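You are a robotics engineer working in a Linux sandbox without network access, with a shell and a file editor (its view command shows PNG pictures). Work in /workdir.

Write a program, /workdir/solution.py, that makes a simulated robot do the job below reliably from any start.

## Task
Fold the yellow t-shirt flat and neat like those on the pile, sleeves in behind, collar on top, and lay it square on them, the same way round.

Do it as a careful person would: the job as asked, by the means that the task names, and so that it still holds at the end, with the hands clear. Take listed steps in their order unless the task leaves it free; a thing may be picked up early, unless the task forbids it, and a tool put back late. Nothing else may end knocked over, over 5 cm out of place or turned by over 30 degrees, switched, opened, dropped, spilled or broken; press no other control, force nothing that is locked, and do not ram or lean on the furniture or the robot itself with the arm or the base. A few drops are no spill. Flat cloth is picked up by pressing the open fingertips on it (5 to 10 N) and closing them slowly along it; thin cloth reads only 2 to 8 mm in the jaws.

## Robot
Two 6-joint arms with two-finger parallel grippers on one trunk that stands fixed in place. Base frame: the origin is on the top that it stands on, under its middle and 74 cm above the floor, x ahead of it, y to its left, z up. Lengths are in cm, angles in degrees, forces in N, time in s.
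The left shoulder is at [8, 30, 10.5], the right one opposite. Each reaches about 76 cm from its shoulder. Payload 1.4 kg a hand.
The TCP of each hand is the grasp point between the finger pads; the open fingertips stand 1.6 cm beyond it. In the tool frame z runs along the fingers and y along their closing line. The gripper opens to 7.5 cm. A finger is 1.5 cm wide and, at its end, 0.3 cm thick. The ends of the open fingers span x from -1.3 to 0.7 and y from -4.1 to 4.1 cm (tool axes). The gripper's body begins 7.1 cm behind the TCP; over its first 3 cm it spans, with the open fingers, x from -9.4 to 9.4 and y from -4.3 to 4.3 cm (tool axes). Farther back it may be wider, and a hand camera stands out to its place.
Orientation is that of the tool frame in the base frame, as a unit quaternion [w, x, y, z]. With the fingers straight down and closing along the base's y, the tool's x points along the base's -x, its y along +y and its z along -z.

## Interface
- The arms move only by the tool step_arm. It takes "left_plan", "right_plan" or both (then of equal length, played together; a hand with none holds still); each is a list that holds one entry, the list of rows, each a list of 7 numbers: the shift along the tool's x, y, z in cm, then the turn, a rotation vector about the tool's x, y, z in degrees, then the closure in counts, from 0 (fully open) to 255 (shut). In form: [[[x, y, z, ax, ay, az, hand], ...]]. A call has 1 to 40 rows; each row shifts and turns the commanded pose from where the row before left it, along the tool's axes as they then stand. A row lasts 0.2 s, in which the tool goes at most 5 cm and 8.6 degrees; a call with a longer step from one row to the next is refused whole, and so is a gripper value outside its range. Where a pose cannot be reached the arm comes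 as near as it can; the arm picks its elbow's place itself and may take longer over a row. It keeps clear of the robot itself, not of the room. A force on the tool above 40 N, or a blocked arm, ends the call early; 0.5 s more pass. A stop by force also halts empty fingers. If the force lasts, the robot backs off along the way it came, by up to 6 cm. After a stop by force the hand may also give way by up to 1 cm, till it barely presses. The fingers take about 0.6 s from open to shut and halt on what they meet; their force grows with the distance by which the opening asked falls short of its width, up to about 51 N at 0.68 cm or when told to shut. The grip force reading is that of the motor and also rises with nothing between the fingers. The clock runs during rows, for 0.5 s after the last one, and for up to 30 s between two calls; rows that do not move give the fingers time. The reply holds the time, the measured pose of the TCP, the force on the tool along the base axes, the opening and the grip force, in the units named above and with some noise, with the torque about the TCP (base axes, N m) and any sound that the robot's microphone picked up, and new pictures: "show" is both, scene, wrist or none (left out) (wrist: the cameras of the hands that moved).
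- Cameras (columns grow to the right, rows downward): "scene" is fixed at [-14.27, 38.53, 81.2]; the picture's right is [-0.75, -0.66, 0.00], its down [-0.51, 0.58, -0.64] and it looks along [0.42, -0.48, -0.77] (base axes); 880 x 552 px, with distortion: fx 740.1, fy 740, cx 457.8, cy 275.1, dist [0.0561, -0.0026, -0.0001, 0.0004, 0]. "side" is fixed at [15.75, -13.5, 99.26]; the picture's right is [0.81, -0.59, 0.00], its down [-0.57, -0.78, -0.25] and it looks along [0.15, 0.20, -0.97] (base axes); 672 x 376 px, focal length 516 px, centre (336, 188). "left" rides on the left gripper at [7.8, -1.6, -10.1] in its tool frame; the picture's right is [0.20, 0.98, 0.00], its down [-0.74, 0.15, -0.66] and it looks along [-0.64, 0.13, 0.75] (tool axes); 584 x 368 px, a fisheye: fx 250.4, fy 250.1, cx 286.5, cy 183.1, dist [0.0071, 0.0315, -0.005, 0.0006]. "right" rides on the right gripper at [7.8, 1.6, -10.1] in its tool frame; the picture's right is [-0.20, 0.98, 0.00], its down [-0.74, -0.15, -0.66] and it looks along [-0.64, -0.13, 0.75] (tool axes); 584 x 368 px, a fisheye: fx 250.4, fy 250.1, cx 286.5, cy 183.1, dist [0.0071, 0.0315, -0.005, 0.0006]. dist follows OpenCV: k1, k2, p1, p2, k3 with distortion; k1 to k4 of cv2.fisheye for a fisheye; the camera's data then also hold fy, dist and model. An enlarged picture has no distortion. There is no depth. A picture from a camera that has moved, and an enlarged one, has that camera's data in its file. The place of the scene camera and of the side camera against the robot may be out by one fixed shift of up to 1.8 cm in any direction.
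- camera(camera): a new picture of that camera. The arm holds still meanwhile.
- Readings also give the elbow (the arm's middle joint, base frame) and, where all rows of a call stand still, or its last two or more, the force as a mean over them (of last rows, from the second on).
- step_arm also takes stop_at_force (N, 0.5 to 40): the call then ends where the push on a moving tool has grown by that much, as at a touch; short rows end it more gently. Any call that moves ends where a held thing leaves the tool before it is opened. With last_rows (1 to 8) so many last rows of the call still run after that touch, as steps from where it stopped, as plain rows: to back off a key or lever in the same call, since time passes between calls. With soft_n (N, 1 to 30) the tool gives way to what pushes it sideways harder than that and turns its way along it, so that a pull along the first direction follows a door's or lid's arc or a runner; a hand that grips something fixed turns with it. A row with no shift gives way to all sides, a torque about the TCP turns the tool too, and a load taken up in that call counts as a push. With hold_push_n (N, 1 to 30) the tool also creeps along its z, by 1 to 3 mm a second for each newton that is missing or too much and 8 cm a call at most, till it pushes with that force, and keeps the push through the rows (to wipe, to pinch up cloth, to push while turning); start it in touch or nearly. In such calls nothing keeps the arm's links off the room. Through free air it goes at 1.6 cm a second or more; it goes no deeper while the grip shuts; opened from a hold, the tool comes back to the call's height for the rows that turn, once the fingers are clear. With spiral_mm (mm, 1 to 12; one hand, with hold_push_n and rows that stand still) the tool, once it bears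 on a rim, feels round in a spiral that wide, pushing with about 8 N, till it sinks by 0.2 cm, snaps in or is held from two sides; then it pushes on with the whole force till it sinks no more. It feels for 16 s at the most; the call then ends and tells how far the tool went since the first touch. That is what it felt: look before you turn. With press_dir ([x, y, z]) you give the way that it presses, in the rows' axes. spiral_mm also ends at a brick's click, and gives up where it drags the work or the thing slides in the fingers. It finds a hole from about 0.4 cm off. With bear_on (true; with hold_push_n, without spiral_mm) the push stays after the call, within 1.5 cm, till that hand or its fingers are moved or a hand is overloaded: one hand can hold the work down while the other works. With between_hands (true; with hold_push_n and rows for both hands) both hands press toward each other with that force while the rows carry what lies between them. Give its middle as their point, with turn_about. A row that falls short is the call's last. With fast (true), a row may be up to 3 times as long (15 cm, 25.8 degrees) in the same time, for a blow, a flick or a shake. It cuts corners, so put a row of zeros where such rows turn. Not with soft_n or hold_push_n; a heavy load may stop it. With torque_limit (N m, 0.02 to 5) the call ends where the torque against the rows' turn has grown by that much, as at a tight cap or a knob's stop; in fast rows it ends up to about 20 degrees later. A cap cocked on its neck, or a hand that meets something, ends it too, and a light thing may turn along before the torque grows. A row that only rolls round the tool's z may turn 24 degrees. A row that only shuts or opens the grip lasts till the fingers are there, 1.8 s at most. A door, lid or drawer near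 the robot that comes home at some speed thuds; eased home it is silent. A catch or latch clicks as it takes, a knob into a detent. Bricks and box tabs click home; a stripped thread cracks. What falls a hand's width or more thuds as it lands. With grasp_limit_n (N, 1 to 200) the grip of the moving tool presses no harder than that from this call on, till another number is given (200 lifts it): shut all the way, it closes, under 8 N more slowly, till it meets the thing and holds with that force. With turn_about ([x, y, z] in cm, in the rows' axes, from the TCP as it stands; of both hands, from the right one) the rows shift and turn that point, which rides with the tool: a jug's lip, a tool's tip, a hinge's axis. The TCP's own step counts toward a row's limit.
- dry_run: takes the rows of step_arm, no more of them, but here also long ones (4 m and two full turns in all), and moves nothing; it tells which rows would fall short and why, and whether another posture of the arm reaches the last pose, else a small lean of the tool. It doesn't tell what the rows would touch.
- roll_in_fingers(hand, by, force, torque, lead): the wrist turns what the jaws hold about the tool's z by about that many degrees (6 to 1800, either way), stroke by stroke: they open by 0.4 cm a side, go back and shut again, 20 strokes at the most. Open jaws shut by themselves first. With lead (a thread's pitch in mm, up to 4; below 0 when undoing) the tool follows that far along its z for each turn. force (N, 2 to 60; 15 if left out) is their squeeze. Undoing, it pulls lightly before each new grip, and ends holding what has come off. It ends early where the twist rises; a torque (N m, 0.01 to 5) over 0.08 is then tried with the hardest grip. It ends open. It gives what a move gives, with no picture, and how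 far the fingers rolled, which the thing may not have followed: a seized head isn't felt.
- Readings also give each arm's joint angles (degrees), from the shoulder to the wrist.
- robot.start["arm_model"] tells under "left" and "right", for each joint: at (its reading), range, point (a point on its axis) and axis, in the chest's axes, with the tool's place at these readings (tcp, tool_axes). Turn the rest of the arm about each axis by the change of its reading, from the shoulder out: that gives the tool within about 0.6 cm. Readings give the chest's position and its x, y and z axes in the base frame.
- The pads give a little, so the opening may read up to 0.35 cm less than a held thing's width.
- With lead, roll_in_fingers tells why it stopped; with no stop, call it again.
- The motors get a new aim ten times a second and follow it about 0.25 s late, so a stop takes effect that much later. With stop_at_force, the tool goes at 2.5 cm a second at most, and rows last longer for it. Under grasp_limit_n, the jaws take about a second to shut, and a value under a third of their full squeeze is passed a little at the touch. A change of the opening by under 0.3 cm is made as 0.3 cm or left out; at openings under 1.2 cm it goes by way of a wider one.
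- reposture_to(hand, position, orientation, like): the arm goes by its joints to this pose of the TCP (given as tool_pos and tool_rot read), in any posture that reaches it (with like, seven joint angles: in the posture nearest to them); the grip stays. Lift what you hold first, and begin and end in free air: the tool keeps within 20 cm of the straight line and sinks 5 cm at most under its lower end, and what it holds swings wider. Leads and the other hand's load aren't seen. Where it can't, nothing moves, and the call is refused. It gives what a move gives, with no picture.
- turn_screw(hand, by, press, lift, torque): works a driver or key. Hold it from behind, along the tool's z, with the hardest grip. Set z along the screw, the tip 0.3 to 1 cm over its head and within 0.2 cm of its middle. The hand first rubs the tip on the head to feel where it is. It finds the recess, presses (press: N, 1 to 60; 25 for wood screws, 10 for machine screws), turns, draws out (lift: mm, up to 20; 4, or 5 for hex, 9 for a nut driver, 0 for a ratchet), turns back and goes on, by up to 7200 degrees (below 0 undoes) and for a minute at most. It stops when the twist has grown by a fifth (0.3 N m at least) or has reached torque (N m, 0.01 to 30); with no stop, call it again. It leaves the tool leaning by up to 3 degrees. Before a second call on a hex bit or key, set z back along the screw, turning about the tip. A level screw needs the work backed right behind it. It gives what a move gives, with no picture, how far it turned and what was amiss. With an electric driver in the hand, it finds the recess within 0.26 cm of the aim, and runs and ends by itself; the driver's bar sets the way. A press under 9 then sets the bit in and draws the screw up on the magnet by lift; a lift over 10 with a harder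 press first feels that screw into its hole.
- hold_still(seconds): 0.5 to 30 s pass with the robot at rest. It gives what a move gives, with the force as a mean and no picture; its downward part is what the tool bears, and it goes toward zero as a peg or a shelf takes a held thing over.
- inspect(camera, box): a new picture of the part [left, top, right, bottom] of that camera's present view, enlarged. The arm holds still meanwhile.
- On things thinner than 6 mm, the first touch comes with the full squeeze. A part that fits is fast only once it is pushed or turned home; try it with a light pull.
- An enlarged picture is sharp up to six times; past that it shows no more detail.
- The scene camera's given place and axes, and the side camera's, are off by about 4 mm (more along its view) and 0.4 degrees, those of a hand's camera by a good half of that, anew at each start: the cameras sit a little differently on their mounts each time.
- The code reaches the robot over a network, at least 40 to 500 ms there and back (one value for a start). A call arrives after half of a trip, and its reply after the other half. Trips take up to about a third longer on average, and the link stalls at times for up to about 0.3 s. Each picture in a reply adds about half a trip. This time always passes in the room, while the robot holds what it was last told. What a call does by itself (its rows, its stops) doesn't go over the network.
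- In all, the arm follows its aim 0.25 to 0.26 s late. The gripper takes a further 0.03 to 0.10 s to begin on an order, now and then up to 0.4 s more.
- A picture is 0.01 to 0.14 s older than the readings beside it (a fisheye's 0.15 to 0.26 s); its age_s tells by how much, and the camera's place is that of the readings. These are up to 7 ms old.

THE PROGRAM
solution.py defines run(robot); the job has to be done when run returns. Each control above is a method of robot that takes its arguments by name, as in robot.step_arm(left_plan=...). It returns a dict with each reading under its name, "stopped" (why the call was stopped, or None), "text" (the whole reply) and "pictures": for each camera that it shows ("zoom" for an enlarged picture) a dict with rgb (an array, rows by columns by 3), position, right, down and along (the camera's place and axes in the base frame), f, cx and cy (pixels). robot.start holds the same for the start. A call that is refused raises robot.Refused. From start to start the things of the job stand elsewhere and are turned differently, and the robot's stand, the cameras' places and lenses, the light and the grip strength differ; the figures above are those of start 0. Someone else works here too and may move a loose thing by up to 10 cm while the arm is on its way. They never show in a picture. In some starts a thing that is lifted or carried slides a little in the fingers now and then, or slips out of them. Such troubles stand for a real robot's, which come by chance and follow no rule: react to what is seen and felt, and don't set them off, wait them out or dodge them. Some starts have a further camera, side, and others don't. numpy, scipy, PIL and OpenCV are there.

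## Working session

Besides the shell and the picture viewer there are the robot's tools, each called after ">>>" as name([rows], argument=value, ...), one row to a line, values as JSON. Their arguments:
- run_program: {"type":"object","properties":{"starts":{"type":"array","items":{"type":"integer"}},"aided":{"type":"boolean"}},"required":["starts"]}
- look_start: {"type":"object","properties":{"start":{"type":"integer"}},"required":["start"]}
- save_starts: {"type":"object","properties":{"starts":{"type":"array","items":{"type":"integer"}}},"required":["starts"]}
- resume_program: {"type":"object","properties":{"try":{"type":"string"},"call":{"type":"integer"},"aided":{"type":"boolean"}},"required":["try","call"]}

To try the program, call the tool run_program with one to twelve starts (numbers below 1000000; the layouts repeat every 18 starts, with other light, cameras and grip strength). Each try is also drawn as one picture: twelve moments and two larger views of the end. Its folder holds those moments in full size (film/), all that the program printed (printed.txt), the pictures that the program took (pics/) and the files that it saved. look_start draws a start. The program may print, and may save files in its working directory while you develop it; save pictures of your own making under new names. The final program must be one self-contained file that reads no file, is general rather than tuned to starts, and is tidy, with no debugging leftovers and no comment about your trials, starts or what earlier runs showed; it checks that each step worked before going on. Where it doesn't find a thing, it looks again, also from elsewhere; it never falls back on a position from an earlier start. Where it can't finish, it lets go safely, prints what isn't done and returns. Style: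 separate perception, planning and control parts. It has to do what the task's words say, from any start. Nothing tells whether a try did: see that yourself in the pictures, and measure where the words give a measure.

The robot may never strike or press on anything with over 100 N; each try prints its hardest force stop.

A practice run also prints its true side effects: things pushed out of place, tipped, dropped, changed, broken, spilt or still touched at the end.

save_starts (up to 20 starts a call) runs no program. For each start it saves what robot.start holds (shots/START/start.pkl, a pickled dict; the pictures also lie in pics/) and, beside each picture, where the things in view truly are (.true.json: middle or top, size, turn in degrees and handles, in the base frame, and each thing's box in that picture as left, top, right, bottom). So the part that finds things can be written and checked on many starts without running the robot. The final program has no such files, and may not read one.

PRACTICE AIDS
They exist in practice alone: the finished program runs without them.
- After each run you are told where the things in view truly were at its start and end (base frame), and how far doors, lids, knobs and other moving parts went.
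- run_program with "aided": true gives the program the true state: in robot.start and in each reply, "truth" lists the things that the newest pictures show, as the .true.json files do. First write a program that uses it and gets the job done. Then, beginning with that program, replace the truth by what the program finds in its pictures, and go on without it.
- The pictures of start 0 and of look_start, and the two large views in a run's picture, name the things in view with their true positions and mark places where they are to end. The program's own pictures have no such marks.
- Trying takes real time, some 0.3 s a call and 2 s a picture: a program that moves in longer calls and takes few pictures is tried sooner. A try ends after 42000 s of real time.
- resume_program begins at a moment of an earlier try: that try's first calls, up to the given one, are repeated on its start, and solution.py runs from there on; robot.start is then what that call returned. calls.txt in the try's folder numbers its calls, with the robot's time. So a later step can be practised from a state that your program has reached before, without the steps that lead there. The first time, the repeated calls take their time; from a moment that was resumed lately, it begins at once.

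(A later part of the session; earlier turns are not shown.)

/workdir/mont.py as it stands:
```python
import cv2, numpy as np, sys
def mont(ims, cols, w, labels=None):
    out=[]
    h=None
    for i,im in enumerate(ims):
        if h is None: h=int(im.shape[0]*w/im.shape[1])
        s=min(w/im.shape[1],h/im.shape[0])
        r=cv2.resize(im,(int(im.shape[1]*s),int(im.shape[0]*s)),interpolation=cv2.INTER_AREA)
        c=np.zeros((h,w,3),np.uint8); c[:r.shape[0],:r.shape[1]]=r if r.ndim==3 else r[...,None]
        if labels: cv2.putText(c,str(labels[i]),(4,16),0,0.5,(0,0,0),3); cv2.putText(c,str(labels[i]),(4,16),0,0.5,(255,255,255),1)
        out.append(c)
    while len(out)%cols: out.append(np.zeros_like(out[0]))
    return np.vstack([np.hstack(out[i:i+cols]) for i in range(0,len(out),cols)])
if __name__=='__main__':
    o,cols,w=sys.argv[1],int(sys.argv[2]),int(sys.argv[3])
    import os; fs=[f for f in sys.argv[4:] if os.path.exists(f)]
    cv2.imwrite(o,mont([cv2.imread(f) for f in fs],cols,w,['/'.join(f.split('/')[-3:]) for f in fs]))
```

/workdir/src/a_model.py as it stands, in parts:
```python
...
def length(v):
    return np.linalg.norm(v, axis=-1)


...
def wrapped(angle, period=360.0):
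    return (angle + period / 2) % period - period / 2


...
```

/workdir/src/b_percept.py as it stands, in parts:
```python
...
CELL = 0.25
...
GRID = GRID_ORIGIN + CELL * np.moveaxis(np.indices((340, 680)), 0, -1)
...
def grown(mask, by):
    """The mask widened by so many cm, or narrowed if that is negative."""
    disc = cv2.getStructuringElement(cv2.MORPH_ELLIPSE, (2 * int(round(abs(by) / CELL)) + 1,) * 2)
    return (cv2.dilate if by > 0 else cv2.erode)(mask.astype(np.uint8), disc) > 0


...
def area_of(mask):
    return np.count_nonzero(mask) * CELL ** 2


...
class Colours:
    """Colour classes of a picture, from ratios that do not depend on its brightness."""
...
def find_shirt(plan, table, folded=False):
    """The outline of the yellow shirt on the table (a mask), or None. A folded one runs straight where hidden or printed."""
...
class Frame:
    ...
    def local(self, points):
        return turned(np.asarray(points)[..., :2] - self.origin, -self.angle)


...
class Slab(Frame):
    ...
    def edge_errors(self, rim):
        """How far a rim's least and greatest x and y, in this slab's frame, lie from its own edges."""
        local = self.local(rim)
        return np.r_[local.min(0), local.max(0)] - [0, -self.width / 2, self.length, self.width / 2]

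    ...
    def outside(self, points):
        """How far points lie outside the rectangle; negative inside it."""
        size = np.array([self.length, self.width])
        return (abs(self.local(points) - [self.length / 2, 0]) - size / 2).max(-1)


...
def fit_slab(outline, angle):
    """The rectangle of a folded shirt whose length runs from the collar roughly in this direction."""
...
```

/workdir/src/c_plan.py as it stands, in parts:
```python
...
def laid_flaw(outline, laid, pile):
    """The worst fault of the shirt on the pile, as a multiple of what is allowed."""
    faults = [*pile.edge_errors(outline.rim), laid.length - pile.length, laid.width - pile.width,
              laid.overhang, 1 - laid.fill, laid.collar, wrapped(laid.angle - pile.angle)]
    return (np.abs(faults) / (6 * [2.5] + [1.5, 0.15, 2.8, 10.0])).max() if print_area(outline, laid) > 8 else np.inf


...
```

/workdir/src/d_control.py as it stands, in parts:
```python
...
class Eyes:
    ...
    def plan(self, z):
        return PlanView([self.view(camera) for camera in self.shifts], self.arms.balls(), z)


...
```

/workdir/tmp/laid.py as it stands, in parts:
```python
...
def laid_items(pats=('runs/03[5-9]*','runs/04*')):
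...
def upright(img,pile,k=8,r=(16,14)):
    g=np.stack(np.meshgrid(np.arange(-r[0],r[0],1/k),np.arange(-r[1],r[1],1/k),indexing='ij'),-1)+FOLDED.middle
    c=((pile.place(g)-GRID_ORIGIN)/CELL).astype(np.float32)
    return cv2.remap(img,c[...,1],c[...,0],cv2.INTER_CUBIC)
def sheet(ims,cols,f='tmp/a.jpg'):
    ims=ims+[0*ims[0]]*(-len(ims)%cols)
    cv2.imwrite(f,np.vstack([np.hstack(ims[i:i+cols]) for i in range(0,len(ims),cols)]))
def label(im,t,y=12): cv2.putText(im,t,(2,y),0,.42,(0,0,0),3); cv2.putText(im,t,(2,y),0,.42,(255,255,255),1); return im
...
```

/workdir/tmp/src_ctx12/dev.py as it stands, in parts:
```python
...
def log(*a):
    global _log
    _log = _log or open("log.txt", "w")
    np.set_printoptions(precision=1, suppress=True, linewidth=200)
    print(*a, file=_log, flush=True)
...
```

View /workdir/tmp/a.jpg

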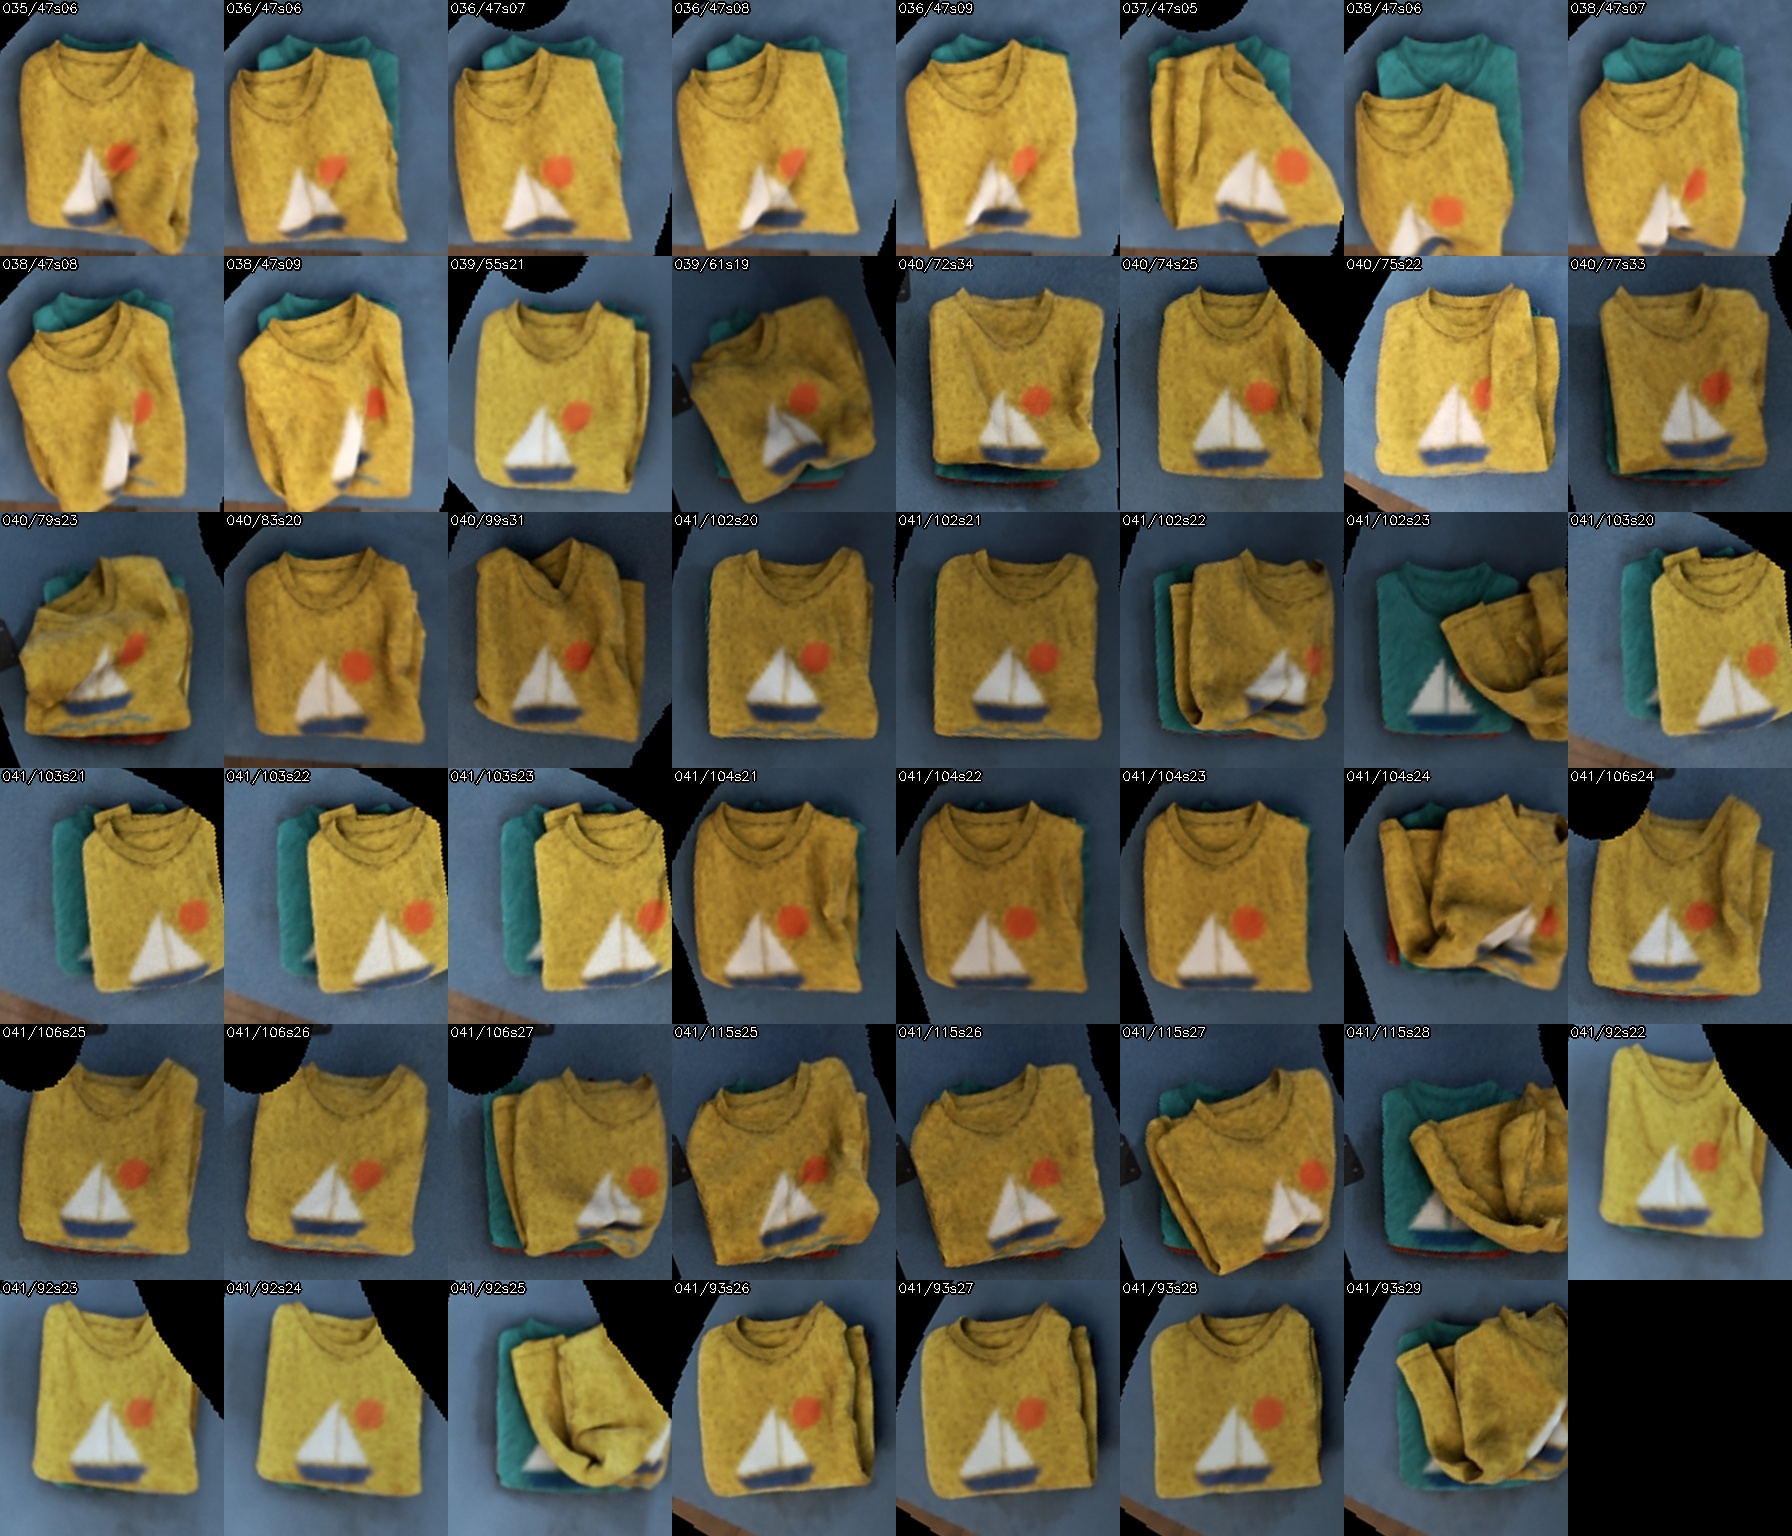

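```bash
cd /workdir && cat > tmp/cr.py <<'E'
exec(open('tmp/laid.py').read())
def shading(plan, outline, slab, s1=0.45, s2=1.5):
    colours = Colours(plan.rgb)
    plain = grown(outline.mask & colours.yellow & plan.seen, -0.75) & (length((slab.local(GRID) - [0.5, slab.collar]) * [1, 1.1]) > 8.0)
    def mean(r):
        return cv2.GaussianBlur(np.log(colours.value) * plain, (0, 0), r / CELL) / (cv2.GaussianBlur(np.float32(plain), (0, 0), r / CELL) + 1e-6)
    return (mean(s2) - mean(s1)) * plain, plain
ims=[]
for n,p,pile,_ in laid_items():
    o=find_shirt(p,pile.outside(GRID)<16,folded=True); s=fit_slab(o,pile.angle)
    d,plain=shading(p,o,s)
    rms=100*np.sqrt((d[plain]**2).mean()); a=area_of(d>0.06)
    im=p.rgb[...,::-1].copy(); im[d>0.06]=(255,0,255)
    im=upright(im,pile); label(im,n); label(im,f'rms{rms:.1f} a{a:.0f} a4:{area_of(d>0.04):.0f} fl{laid_flaw(o,s,pile):.2f}',232); label(im,f'{s.length:.1f}x{s.width:.1f} t{s.taper:.1f} s{s.skew:.1f} o{s.overhang:.1f} f{s.fill:.2f}',250); label(im,f'c{s.collar:.1f} a{wrapped(s.angle-pile.angle):.0f} {pile.edge_errors(o.rim)}',26)
    ims.append((rms,im))
ims.sort(key=lambda x:x[0]); sheet([i for _,i in ims][:40],8)
E
python tmp/cr.py
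```

```text
(no output)
```

View /workdir/tmp/a.jpg

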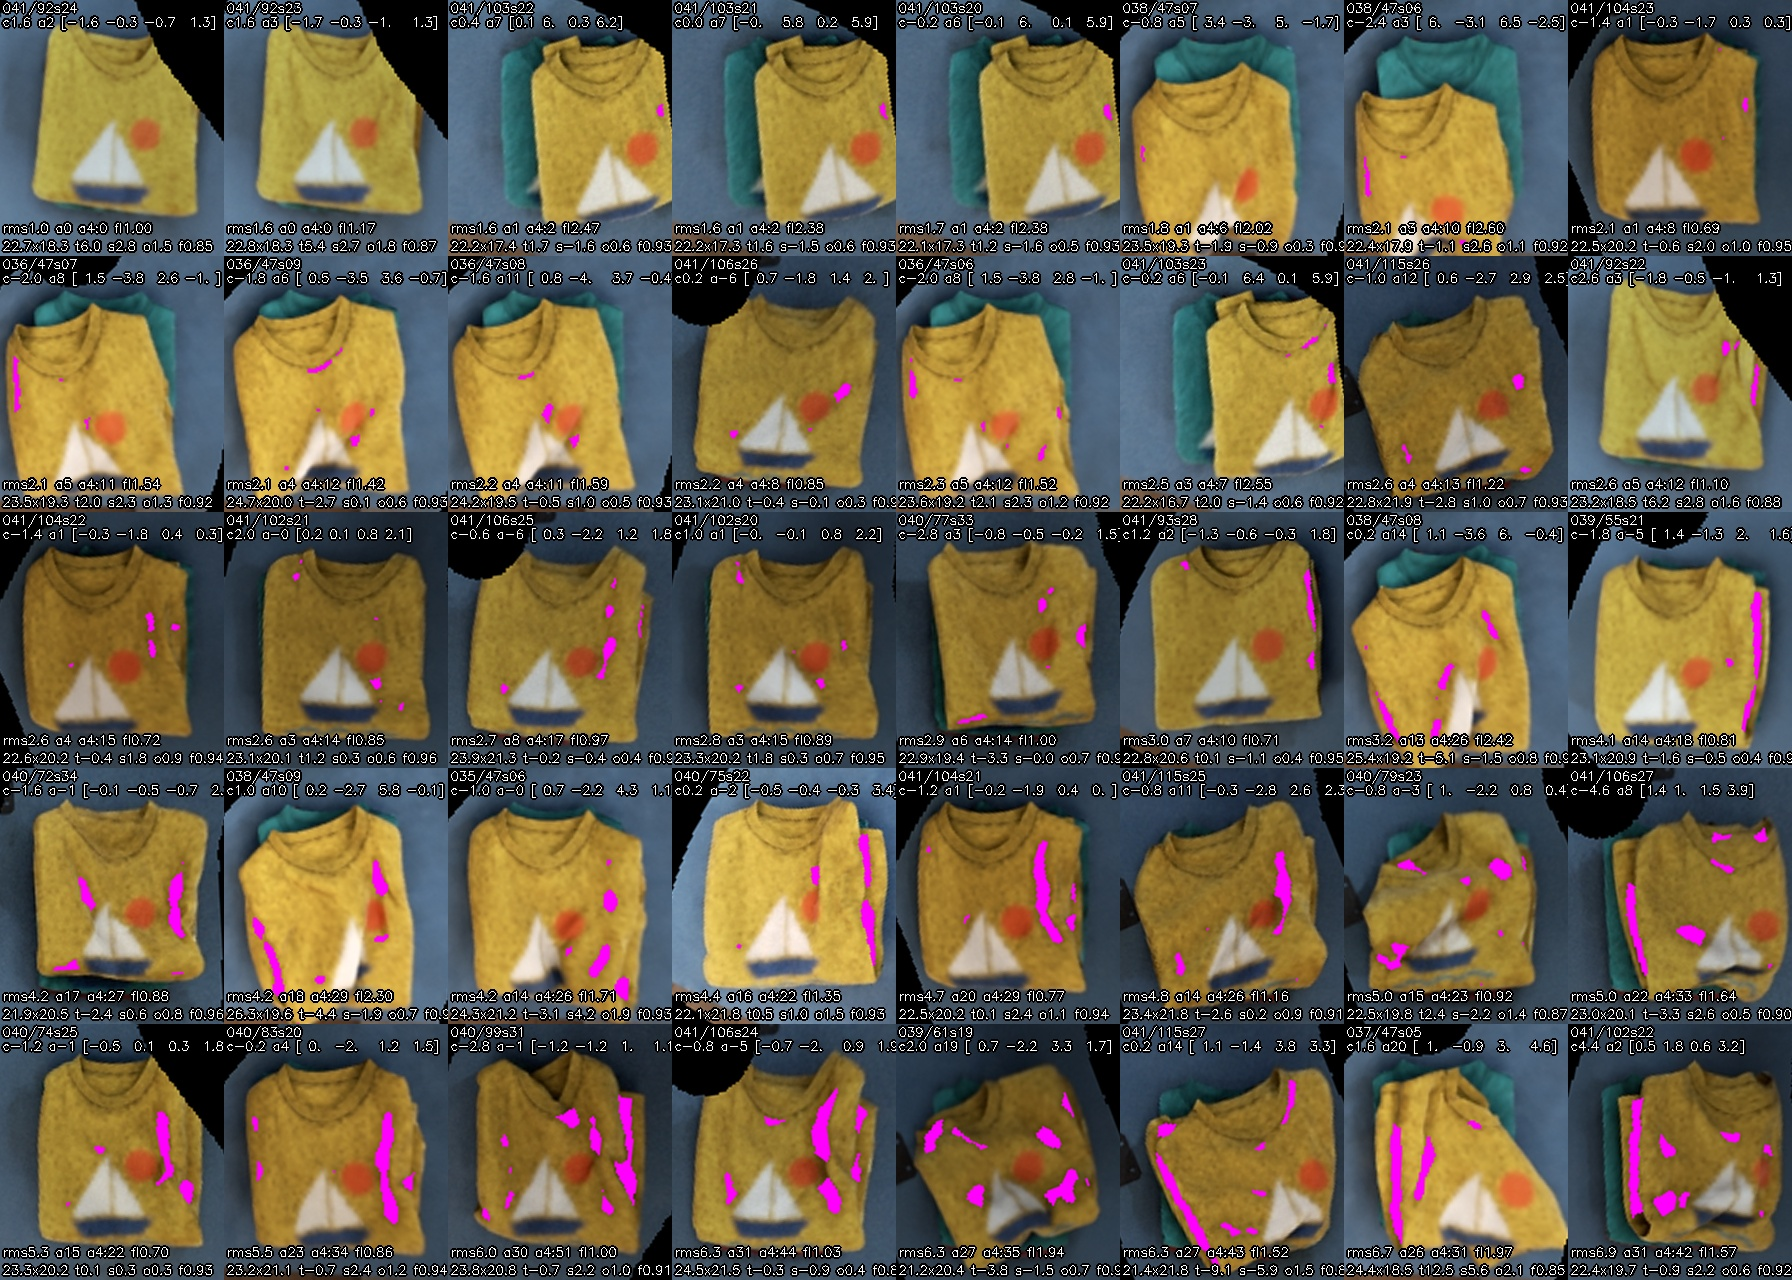

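```bash
cd /workdir && cat turn.py | head -30; python turn.py runs/041_start115 runs/040_start99 runs/041_start92; python mont.py tmp/a.jpg 4 480 runs/041_start115/h0[1-4].jpg runs/040_start99/h0[1-4].jpg runs/041_start92/h0[1-4].jpg
```

```text
"""turn.py RUNDIR...: hand and shirt in the true pile frame during the turnover"""
exec(open('/workdir/devlib.py').read())
import re
for d in sys.argv[1:]:
    on=False; print('--',d); t=None
    for l in open(d+'/log.txt'):
        m=re.search(r'truth pile (\[.*?\]) (\S+)',l)
        if m:
            PILE.update(centre=eval(m[1]),yaw=float(m[2]))
            if on: print('      pile moved',t.local(true_pile().origin),true_pile().angle-t.angle)
        m=re.search(r'truth (\[\[.*\]\]) neck (\[.*?\]) open \S+ top (\S+)',l)
        if m: last=np.array(eval(m[1])+[eval(m[2])]),m[3]
        if 'NOTE turnover' in l or 'NOTE z0' in l or re.match(r'== s.. pile \[',l) or ('laid' in l and 'slab' in l): print(l.strip())
        if 'NOTE packet' in l: on=True; m=True; t=true_pile()
        if l.startswith('STEP') and 'square' not in l: on=False
        if on and m: print('      cloth',t.local(last[0]).round(1).tolist(),last[1])
        m=re.search(r'(left|right) aim \[(.*?)\] err \[(.*?)\] w (\S+) F (.*)',l)
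        if on and m:
            a=np.array(m[2].split(),float); p=a[:3]+np.array(m[3].split(),float); print('   tip',t.local(p),p[2].round(1),'err',m[3],'w',m[4],m[5])
-- runs/041_start115
== s03 pile [-0.3  1.5] 3.0 []
== s20 pile [-0.2  1.4] 2.9 []
NOTE turnover (1, 45, 0, np.float64(16.5))
      cloth [[18.6, -13.6], [21.7, -23.7], [27.2, -15.3], [28.0, -23.0], [19.4, -20.4]] 5.0
   tip [ 29.4 -29.7] 4.2 err 0.1 0.1 0.1 w 7.5 [-1.3, 3.3, -0.6]
   tip [ 29.4 -29.8] 3.7 err  0.1 -0.   0.2 w 7.5 [-0.7, 2.6, 0.3]
   tip [ 29.3 -29.8] 3.5 err 0.  0.  0.6 w 7.5 [-0.6, 0.3, 0.8]
   tip [ 29.6 -30.1] 3.0 err  0.1 -0.3  0.7 w 7.5 [-1.1, 0.4, 1.4]
   tip [ 29.5 -30. ] 2.8 err  0.1 -0.2  1.1 w 7.48 [-0.6, -1.5, 4.4]
   tip [ 29.5 -30. ] 2.7 err  0.1 -0.2  1.6 w 7.46 [-0.6, -2.5, 9.2]
NOTE z0 0.21140000507573858
   tip [ 28.9 -24.1] 2.1 err 0.1 0.3 0.1 w 0.82 [0.3, 2.6, 0.3]
      cloth [[18.7, -13.5], [22.5, -23.0], [27.4, -15.1], [28.8, -22.5], [19.7, -20.2]] 5.5
   tip [ 8.6 -7.8] 12.9 err -0.2 -0.  -0.1 w 0.79 [0.5, -1.1, -2.3]
      pile moved [-0.1  0.2] -1.0
      cloth [[7.1, -10.3], [2.7, -10.1], [10.6, -11.3], [8.8, -9.2], [3.9, -11.5]] 17.6
      cloth [[7.1, -10.3], [2.8, -10.0], [10.6, -11.3], [8.8, -9.2], [3.9, -11.5]] 17.6
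   tip [9.9 5.4] 6.3 err -0.3 -0.4  0.2 w 0.79 [-1.8, -4.4, -0.6]
      cloth [[4.7, -9.4], [3.6, 3.6], [10.2, -3.7], [10.4, 1.4], [2.8, -2.1]] 11.7
   tip [ 9.8 14.8] 13.1 err  0.1 -0.1  0.1 w 3.04 [1.3, 2.9, 1.2]
      cloth [[4.7, -9.6], [3.6, 3.7], [10.2, -3.7], [10.4, 1.4], [2.8, -2.1]] 9.1
slab [ 3.9 53.2] 349.2 laid [ 1.  -0.5] 11 P40 22.8x21.8 tp-2.5 sk-0.4 ov0.8 f0.90 c-1.2
slab [ 4.9 53.1] 350.1 laid [ 1.4 -0.2] 12 P31 21.8x22.0 tp-2.7 sk-0.8 ov1.2 f0.90 c-1.0
slab [ 6.  54.6] 350.3 laid [1.3 1.6] 12 P10 20.6x21.8 tp-10.2 sk-14.0 ov2.8 f0.82 c0.0
slab [ 9.3 56.8] 366.0 laid [2.5 7.4] 28 P0 20.5x18.3 tp-6.1 sk3.7 ov1.5 f0.85 c2.2
-- runs/040_start99
== s02 pile [1.3 0.5] -0.2 []
== s28 pile [1.1 0.5] 1.5 []
NOTE turnover (-1, 45, 10, np.float64(-19.5))
      cloth [[-14.8, -17.7], [-14.2, -26.9], [-9.2, -16.7], [-9.9, -25.9], [-18.7, -23.2]] 4.6
   tip [ -6.  -30.5] 4.0 err -0.5 -0.3 -0.1 w 7.49 [-2.5, -2.5, -0.2]
   tip [ -6.  -30.6] 3.6 err -0.5 -0.2  0.1 w 7.49 [-2.1, -0.8, -0.1]
   tip [ -6.1 -30.7] 3.2 err -0.4 -0.1  0.3 w 7.49 [-1.2, -0.3, 0.1]
   tip [ -6.2 -30.7] 2.9 err -0.3 -0.1  0.6 w 7.49 [-0.1, 0.3, 3.5]
   tip [ -6.2 -30.7] 2.9 err -0.3 -0.1  1.2 w 7.46 [0.7, 2.6, 9.7]
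   tip [ -6.3 -30.8] 2.9 err -0.2 -0.   1.8 w 7.46 [1.6, 4.8, 12.7]
NOTE z0 0.39801330526361706
   tip [ -5.9 -23.8] 2.0 err -0.4 -0.7  0.  w 0.86 [-0.7, -1.8, 0.2]
      cloth [[-14.4, -15.9], [-14.1, -24.4], [-8.8, -14.9], [-9.9, -23.3], [-18.3, -21.3]] 5.7
   tip [ 15.  -10.2] 11.0 err  0.2 -0.2  0.  w 0.81 [1.8, -0.8, 1.2]
      cloth [[6.4, -12.8], [6.8, -9.5], [11.4, -13.5], [11.2, -10.3], [5.0, -10.0]] 16.0
      cloth [[6.5, -12.8], [6.7, -9.6], [11.5, -13.5], [11.2, -10.3], [5.0, -10.0]] 16.0
   tip [13.   4.2] 6.6 err -0.3  0.2  0.3 w 0.78 [-0.7, 4.6, 0.0]
      cloth [[4.2, -3.4], [4.3, 4.2], [10.0, -4.6], [8.6, 3.5], [2.4, -3.2]] 12.4
      cloth [[4.2, -3.4], [4.3, 4.2], [10.0, -4.6], [8.6, 3.5], [2.4, -3.2]] 12.4
   tip [11.2 13.4] 12.6 err -0.3 -0.  -0.4 w 3.04 [-0.3, -1.0, -0.5]
      cloth [[4.1, -3.5], [4.3, 5.9], [10.0, -4.8], [8.5, 3.5], [2.1, -2.4]] 9.0
slab [ 18.9 -54.5] 185.5 laid [-0.9 -0. ] -1 P33 23.3x20.8 tp-0.8 sk3.0 ov1.5 f0.87 c-2.8
-- runs/041_start92
== s02 pile [-0.3  0.6] 0.5 []
== s19 pile [-0.2  0.6] 0.8 []
NOTE turnover (1, 45, 0, np.float64(9.0))
      cloth [[11.7, -16.8], [11.3, -23.2], [19.9, -16.7], [18.5, -25.3], [10.2, -19.6]] 3.9
   tip [ 19.9 -30.5] 4.7 err  0.1 -0.2  0.6 w 7.49 [-0.7, -0.6, 1.1]
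   tip [ 19.9 -30.5] 4.1 err  0.1 -0.2  0.6 w 7.49 [-0.7, 0.4, 1.2]
   tip [ 19.8 -30.6] 3.5 err  0.  -0.2  0.6 w 7.49 [0.5, -0.1, 1.5]
   tip [ 19.8 -30.6] 2.9 err -0.  -0.2  0.6 w 7.49 [-0.7, -1.4, 1.8]
   tip [ 19.8 -30.6] 2.9 err -0.  -0.2  1.2 w 7.46 [-1.0, -2.9, 7.7]
   tip [ 19.8 -30.6] 2.8 err  0.  -0.2  1.7 w 7.46 [-0.4, -4.2, 10.6]
NOTE z0 0.31285331019063306
   tip [ 19.7 -24.7] 2.1 err -0.1  0.3  0.1 w 0.88 [-1.6, 3.4, -0.1]
      cloth [[11.8, -16.9], [11.8, -23.6], [19.8, -16.9], [18.5, -24.9], [10.4, -19.9]] 6.0
   tip [  9.  -11.5] 11.2 err -0.1  1.   0.  w 0.84 [-1.3, -1.0, -1.5]
      cloth [[0.6, -13.5], [1.4, -12.2], [8.6, -12.8], [7.8, -11.6], [-0.5, -12.4]] 15.8
      cloth [[0.7, -13.7], [1.5, -12.7], [8.8, -12.9], [7.9, -12.0], [-0.5, -12.9]] 15.8
   tip [10.   3.8] 6.7 err -0.2 -0.7  0.5 w 0.84 [-2.4, -4.7, -0.7]
      pile moved [0.  1.2] -1.0
      cloth [[1.7, -2.6], [2.3, 3.0], [9.8, -3.0], [9.1, 3.7], [0.8, -0.6]] 12.0
      cloth [[1.7, -2.5], [2.3, 3.0], [9.8, -3.0], [9.1, 3.7], [0.8, -0.6]] 12.0
   tip [10.1 13.5] 12.8 err  0.1 -0.1 -0.2 w 3.01 [1.6, 3.8, 1.6]
      cloth [[1.6, -2.4], [2.0, 5.3], [9.8, -3.1], [9.4, 6.1], [0.7, -0.5]] 8.8
slab [ 9.2 58.1] -6.9 laid [-2.  -0.1] 3 P36 22.8x18.3 tp5.7 sk2.9 ov1.8 f0.84 c2.0
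slab [ 9.4 58.2] -7.6 laid [-1.8 -0.1] 3 P11 22.9x18.1 tp5.4 sk2.8 ov1.8 f0.77 c1.6
slab [ 9.5 58.4] -7.9 laid [-1.7  0.1] 2 P10 22.9x18.1 tp6.0 sk2.8 ov1.6 f0.76 c1.6
slab [12.7 56.4] 21.7 laid [-1.1  3.5] 32 P0 20.2x14.5 tp3.5 sk-4.9 ov1.9 f0.87 c1.0
```

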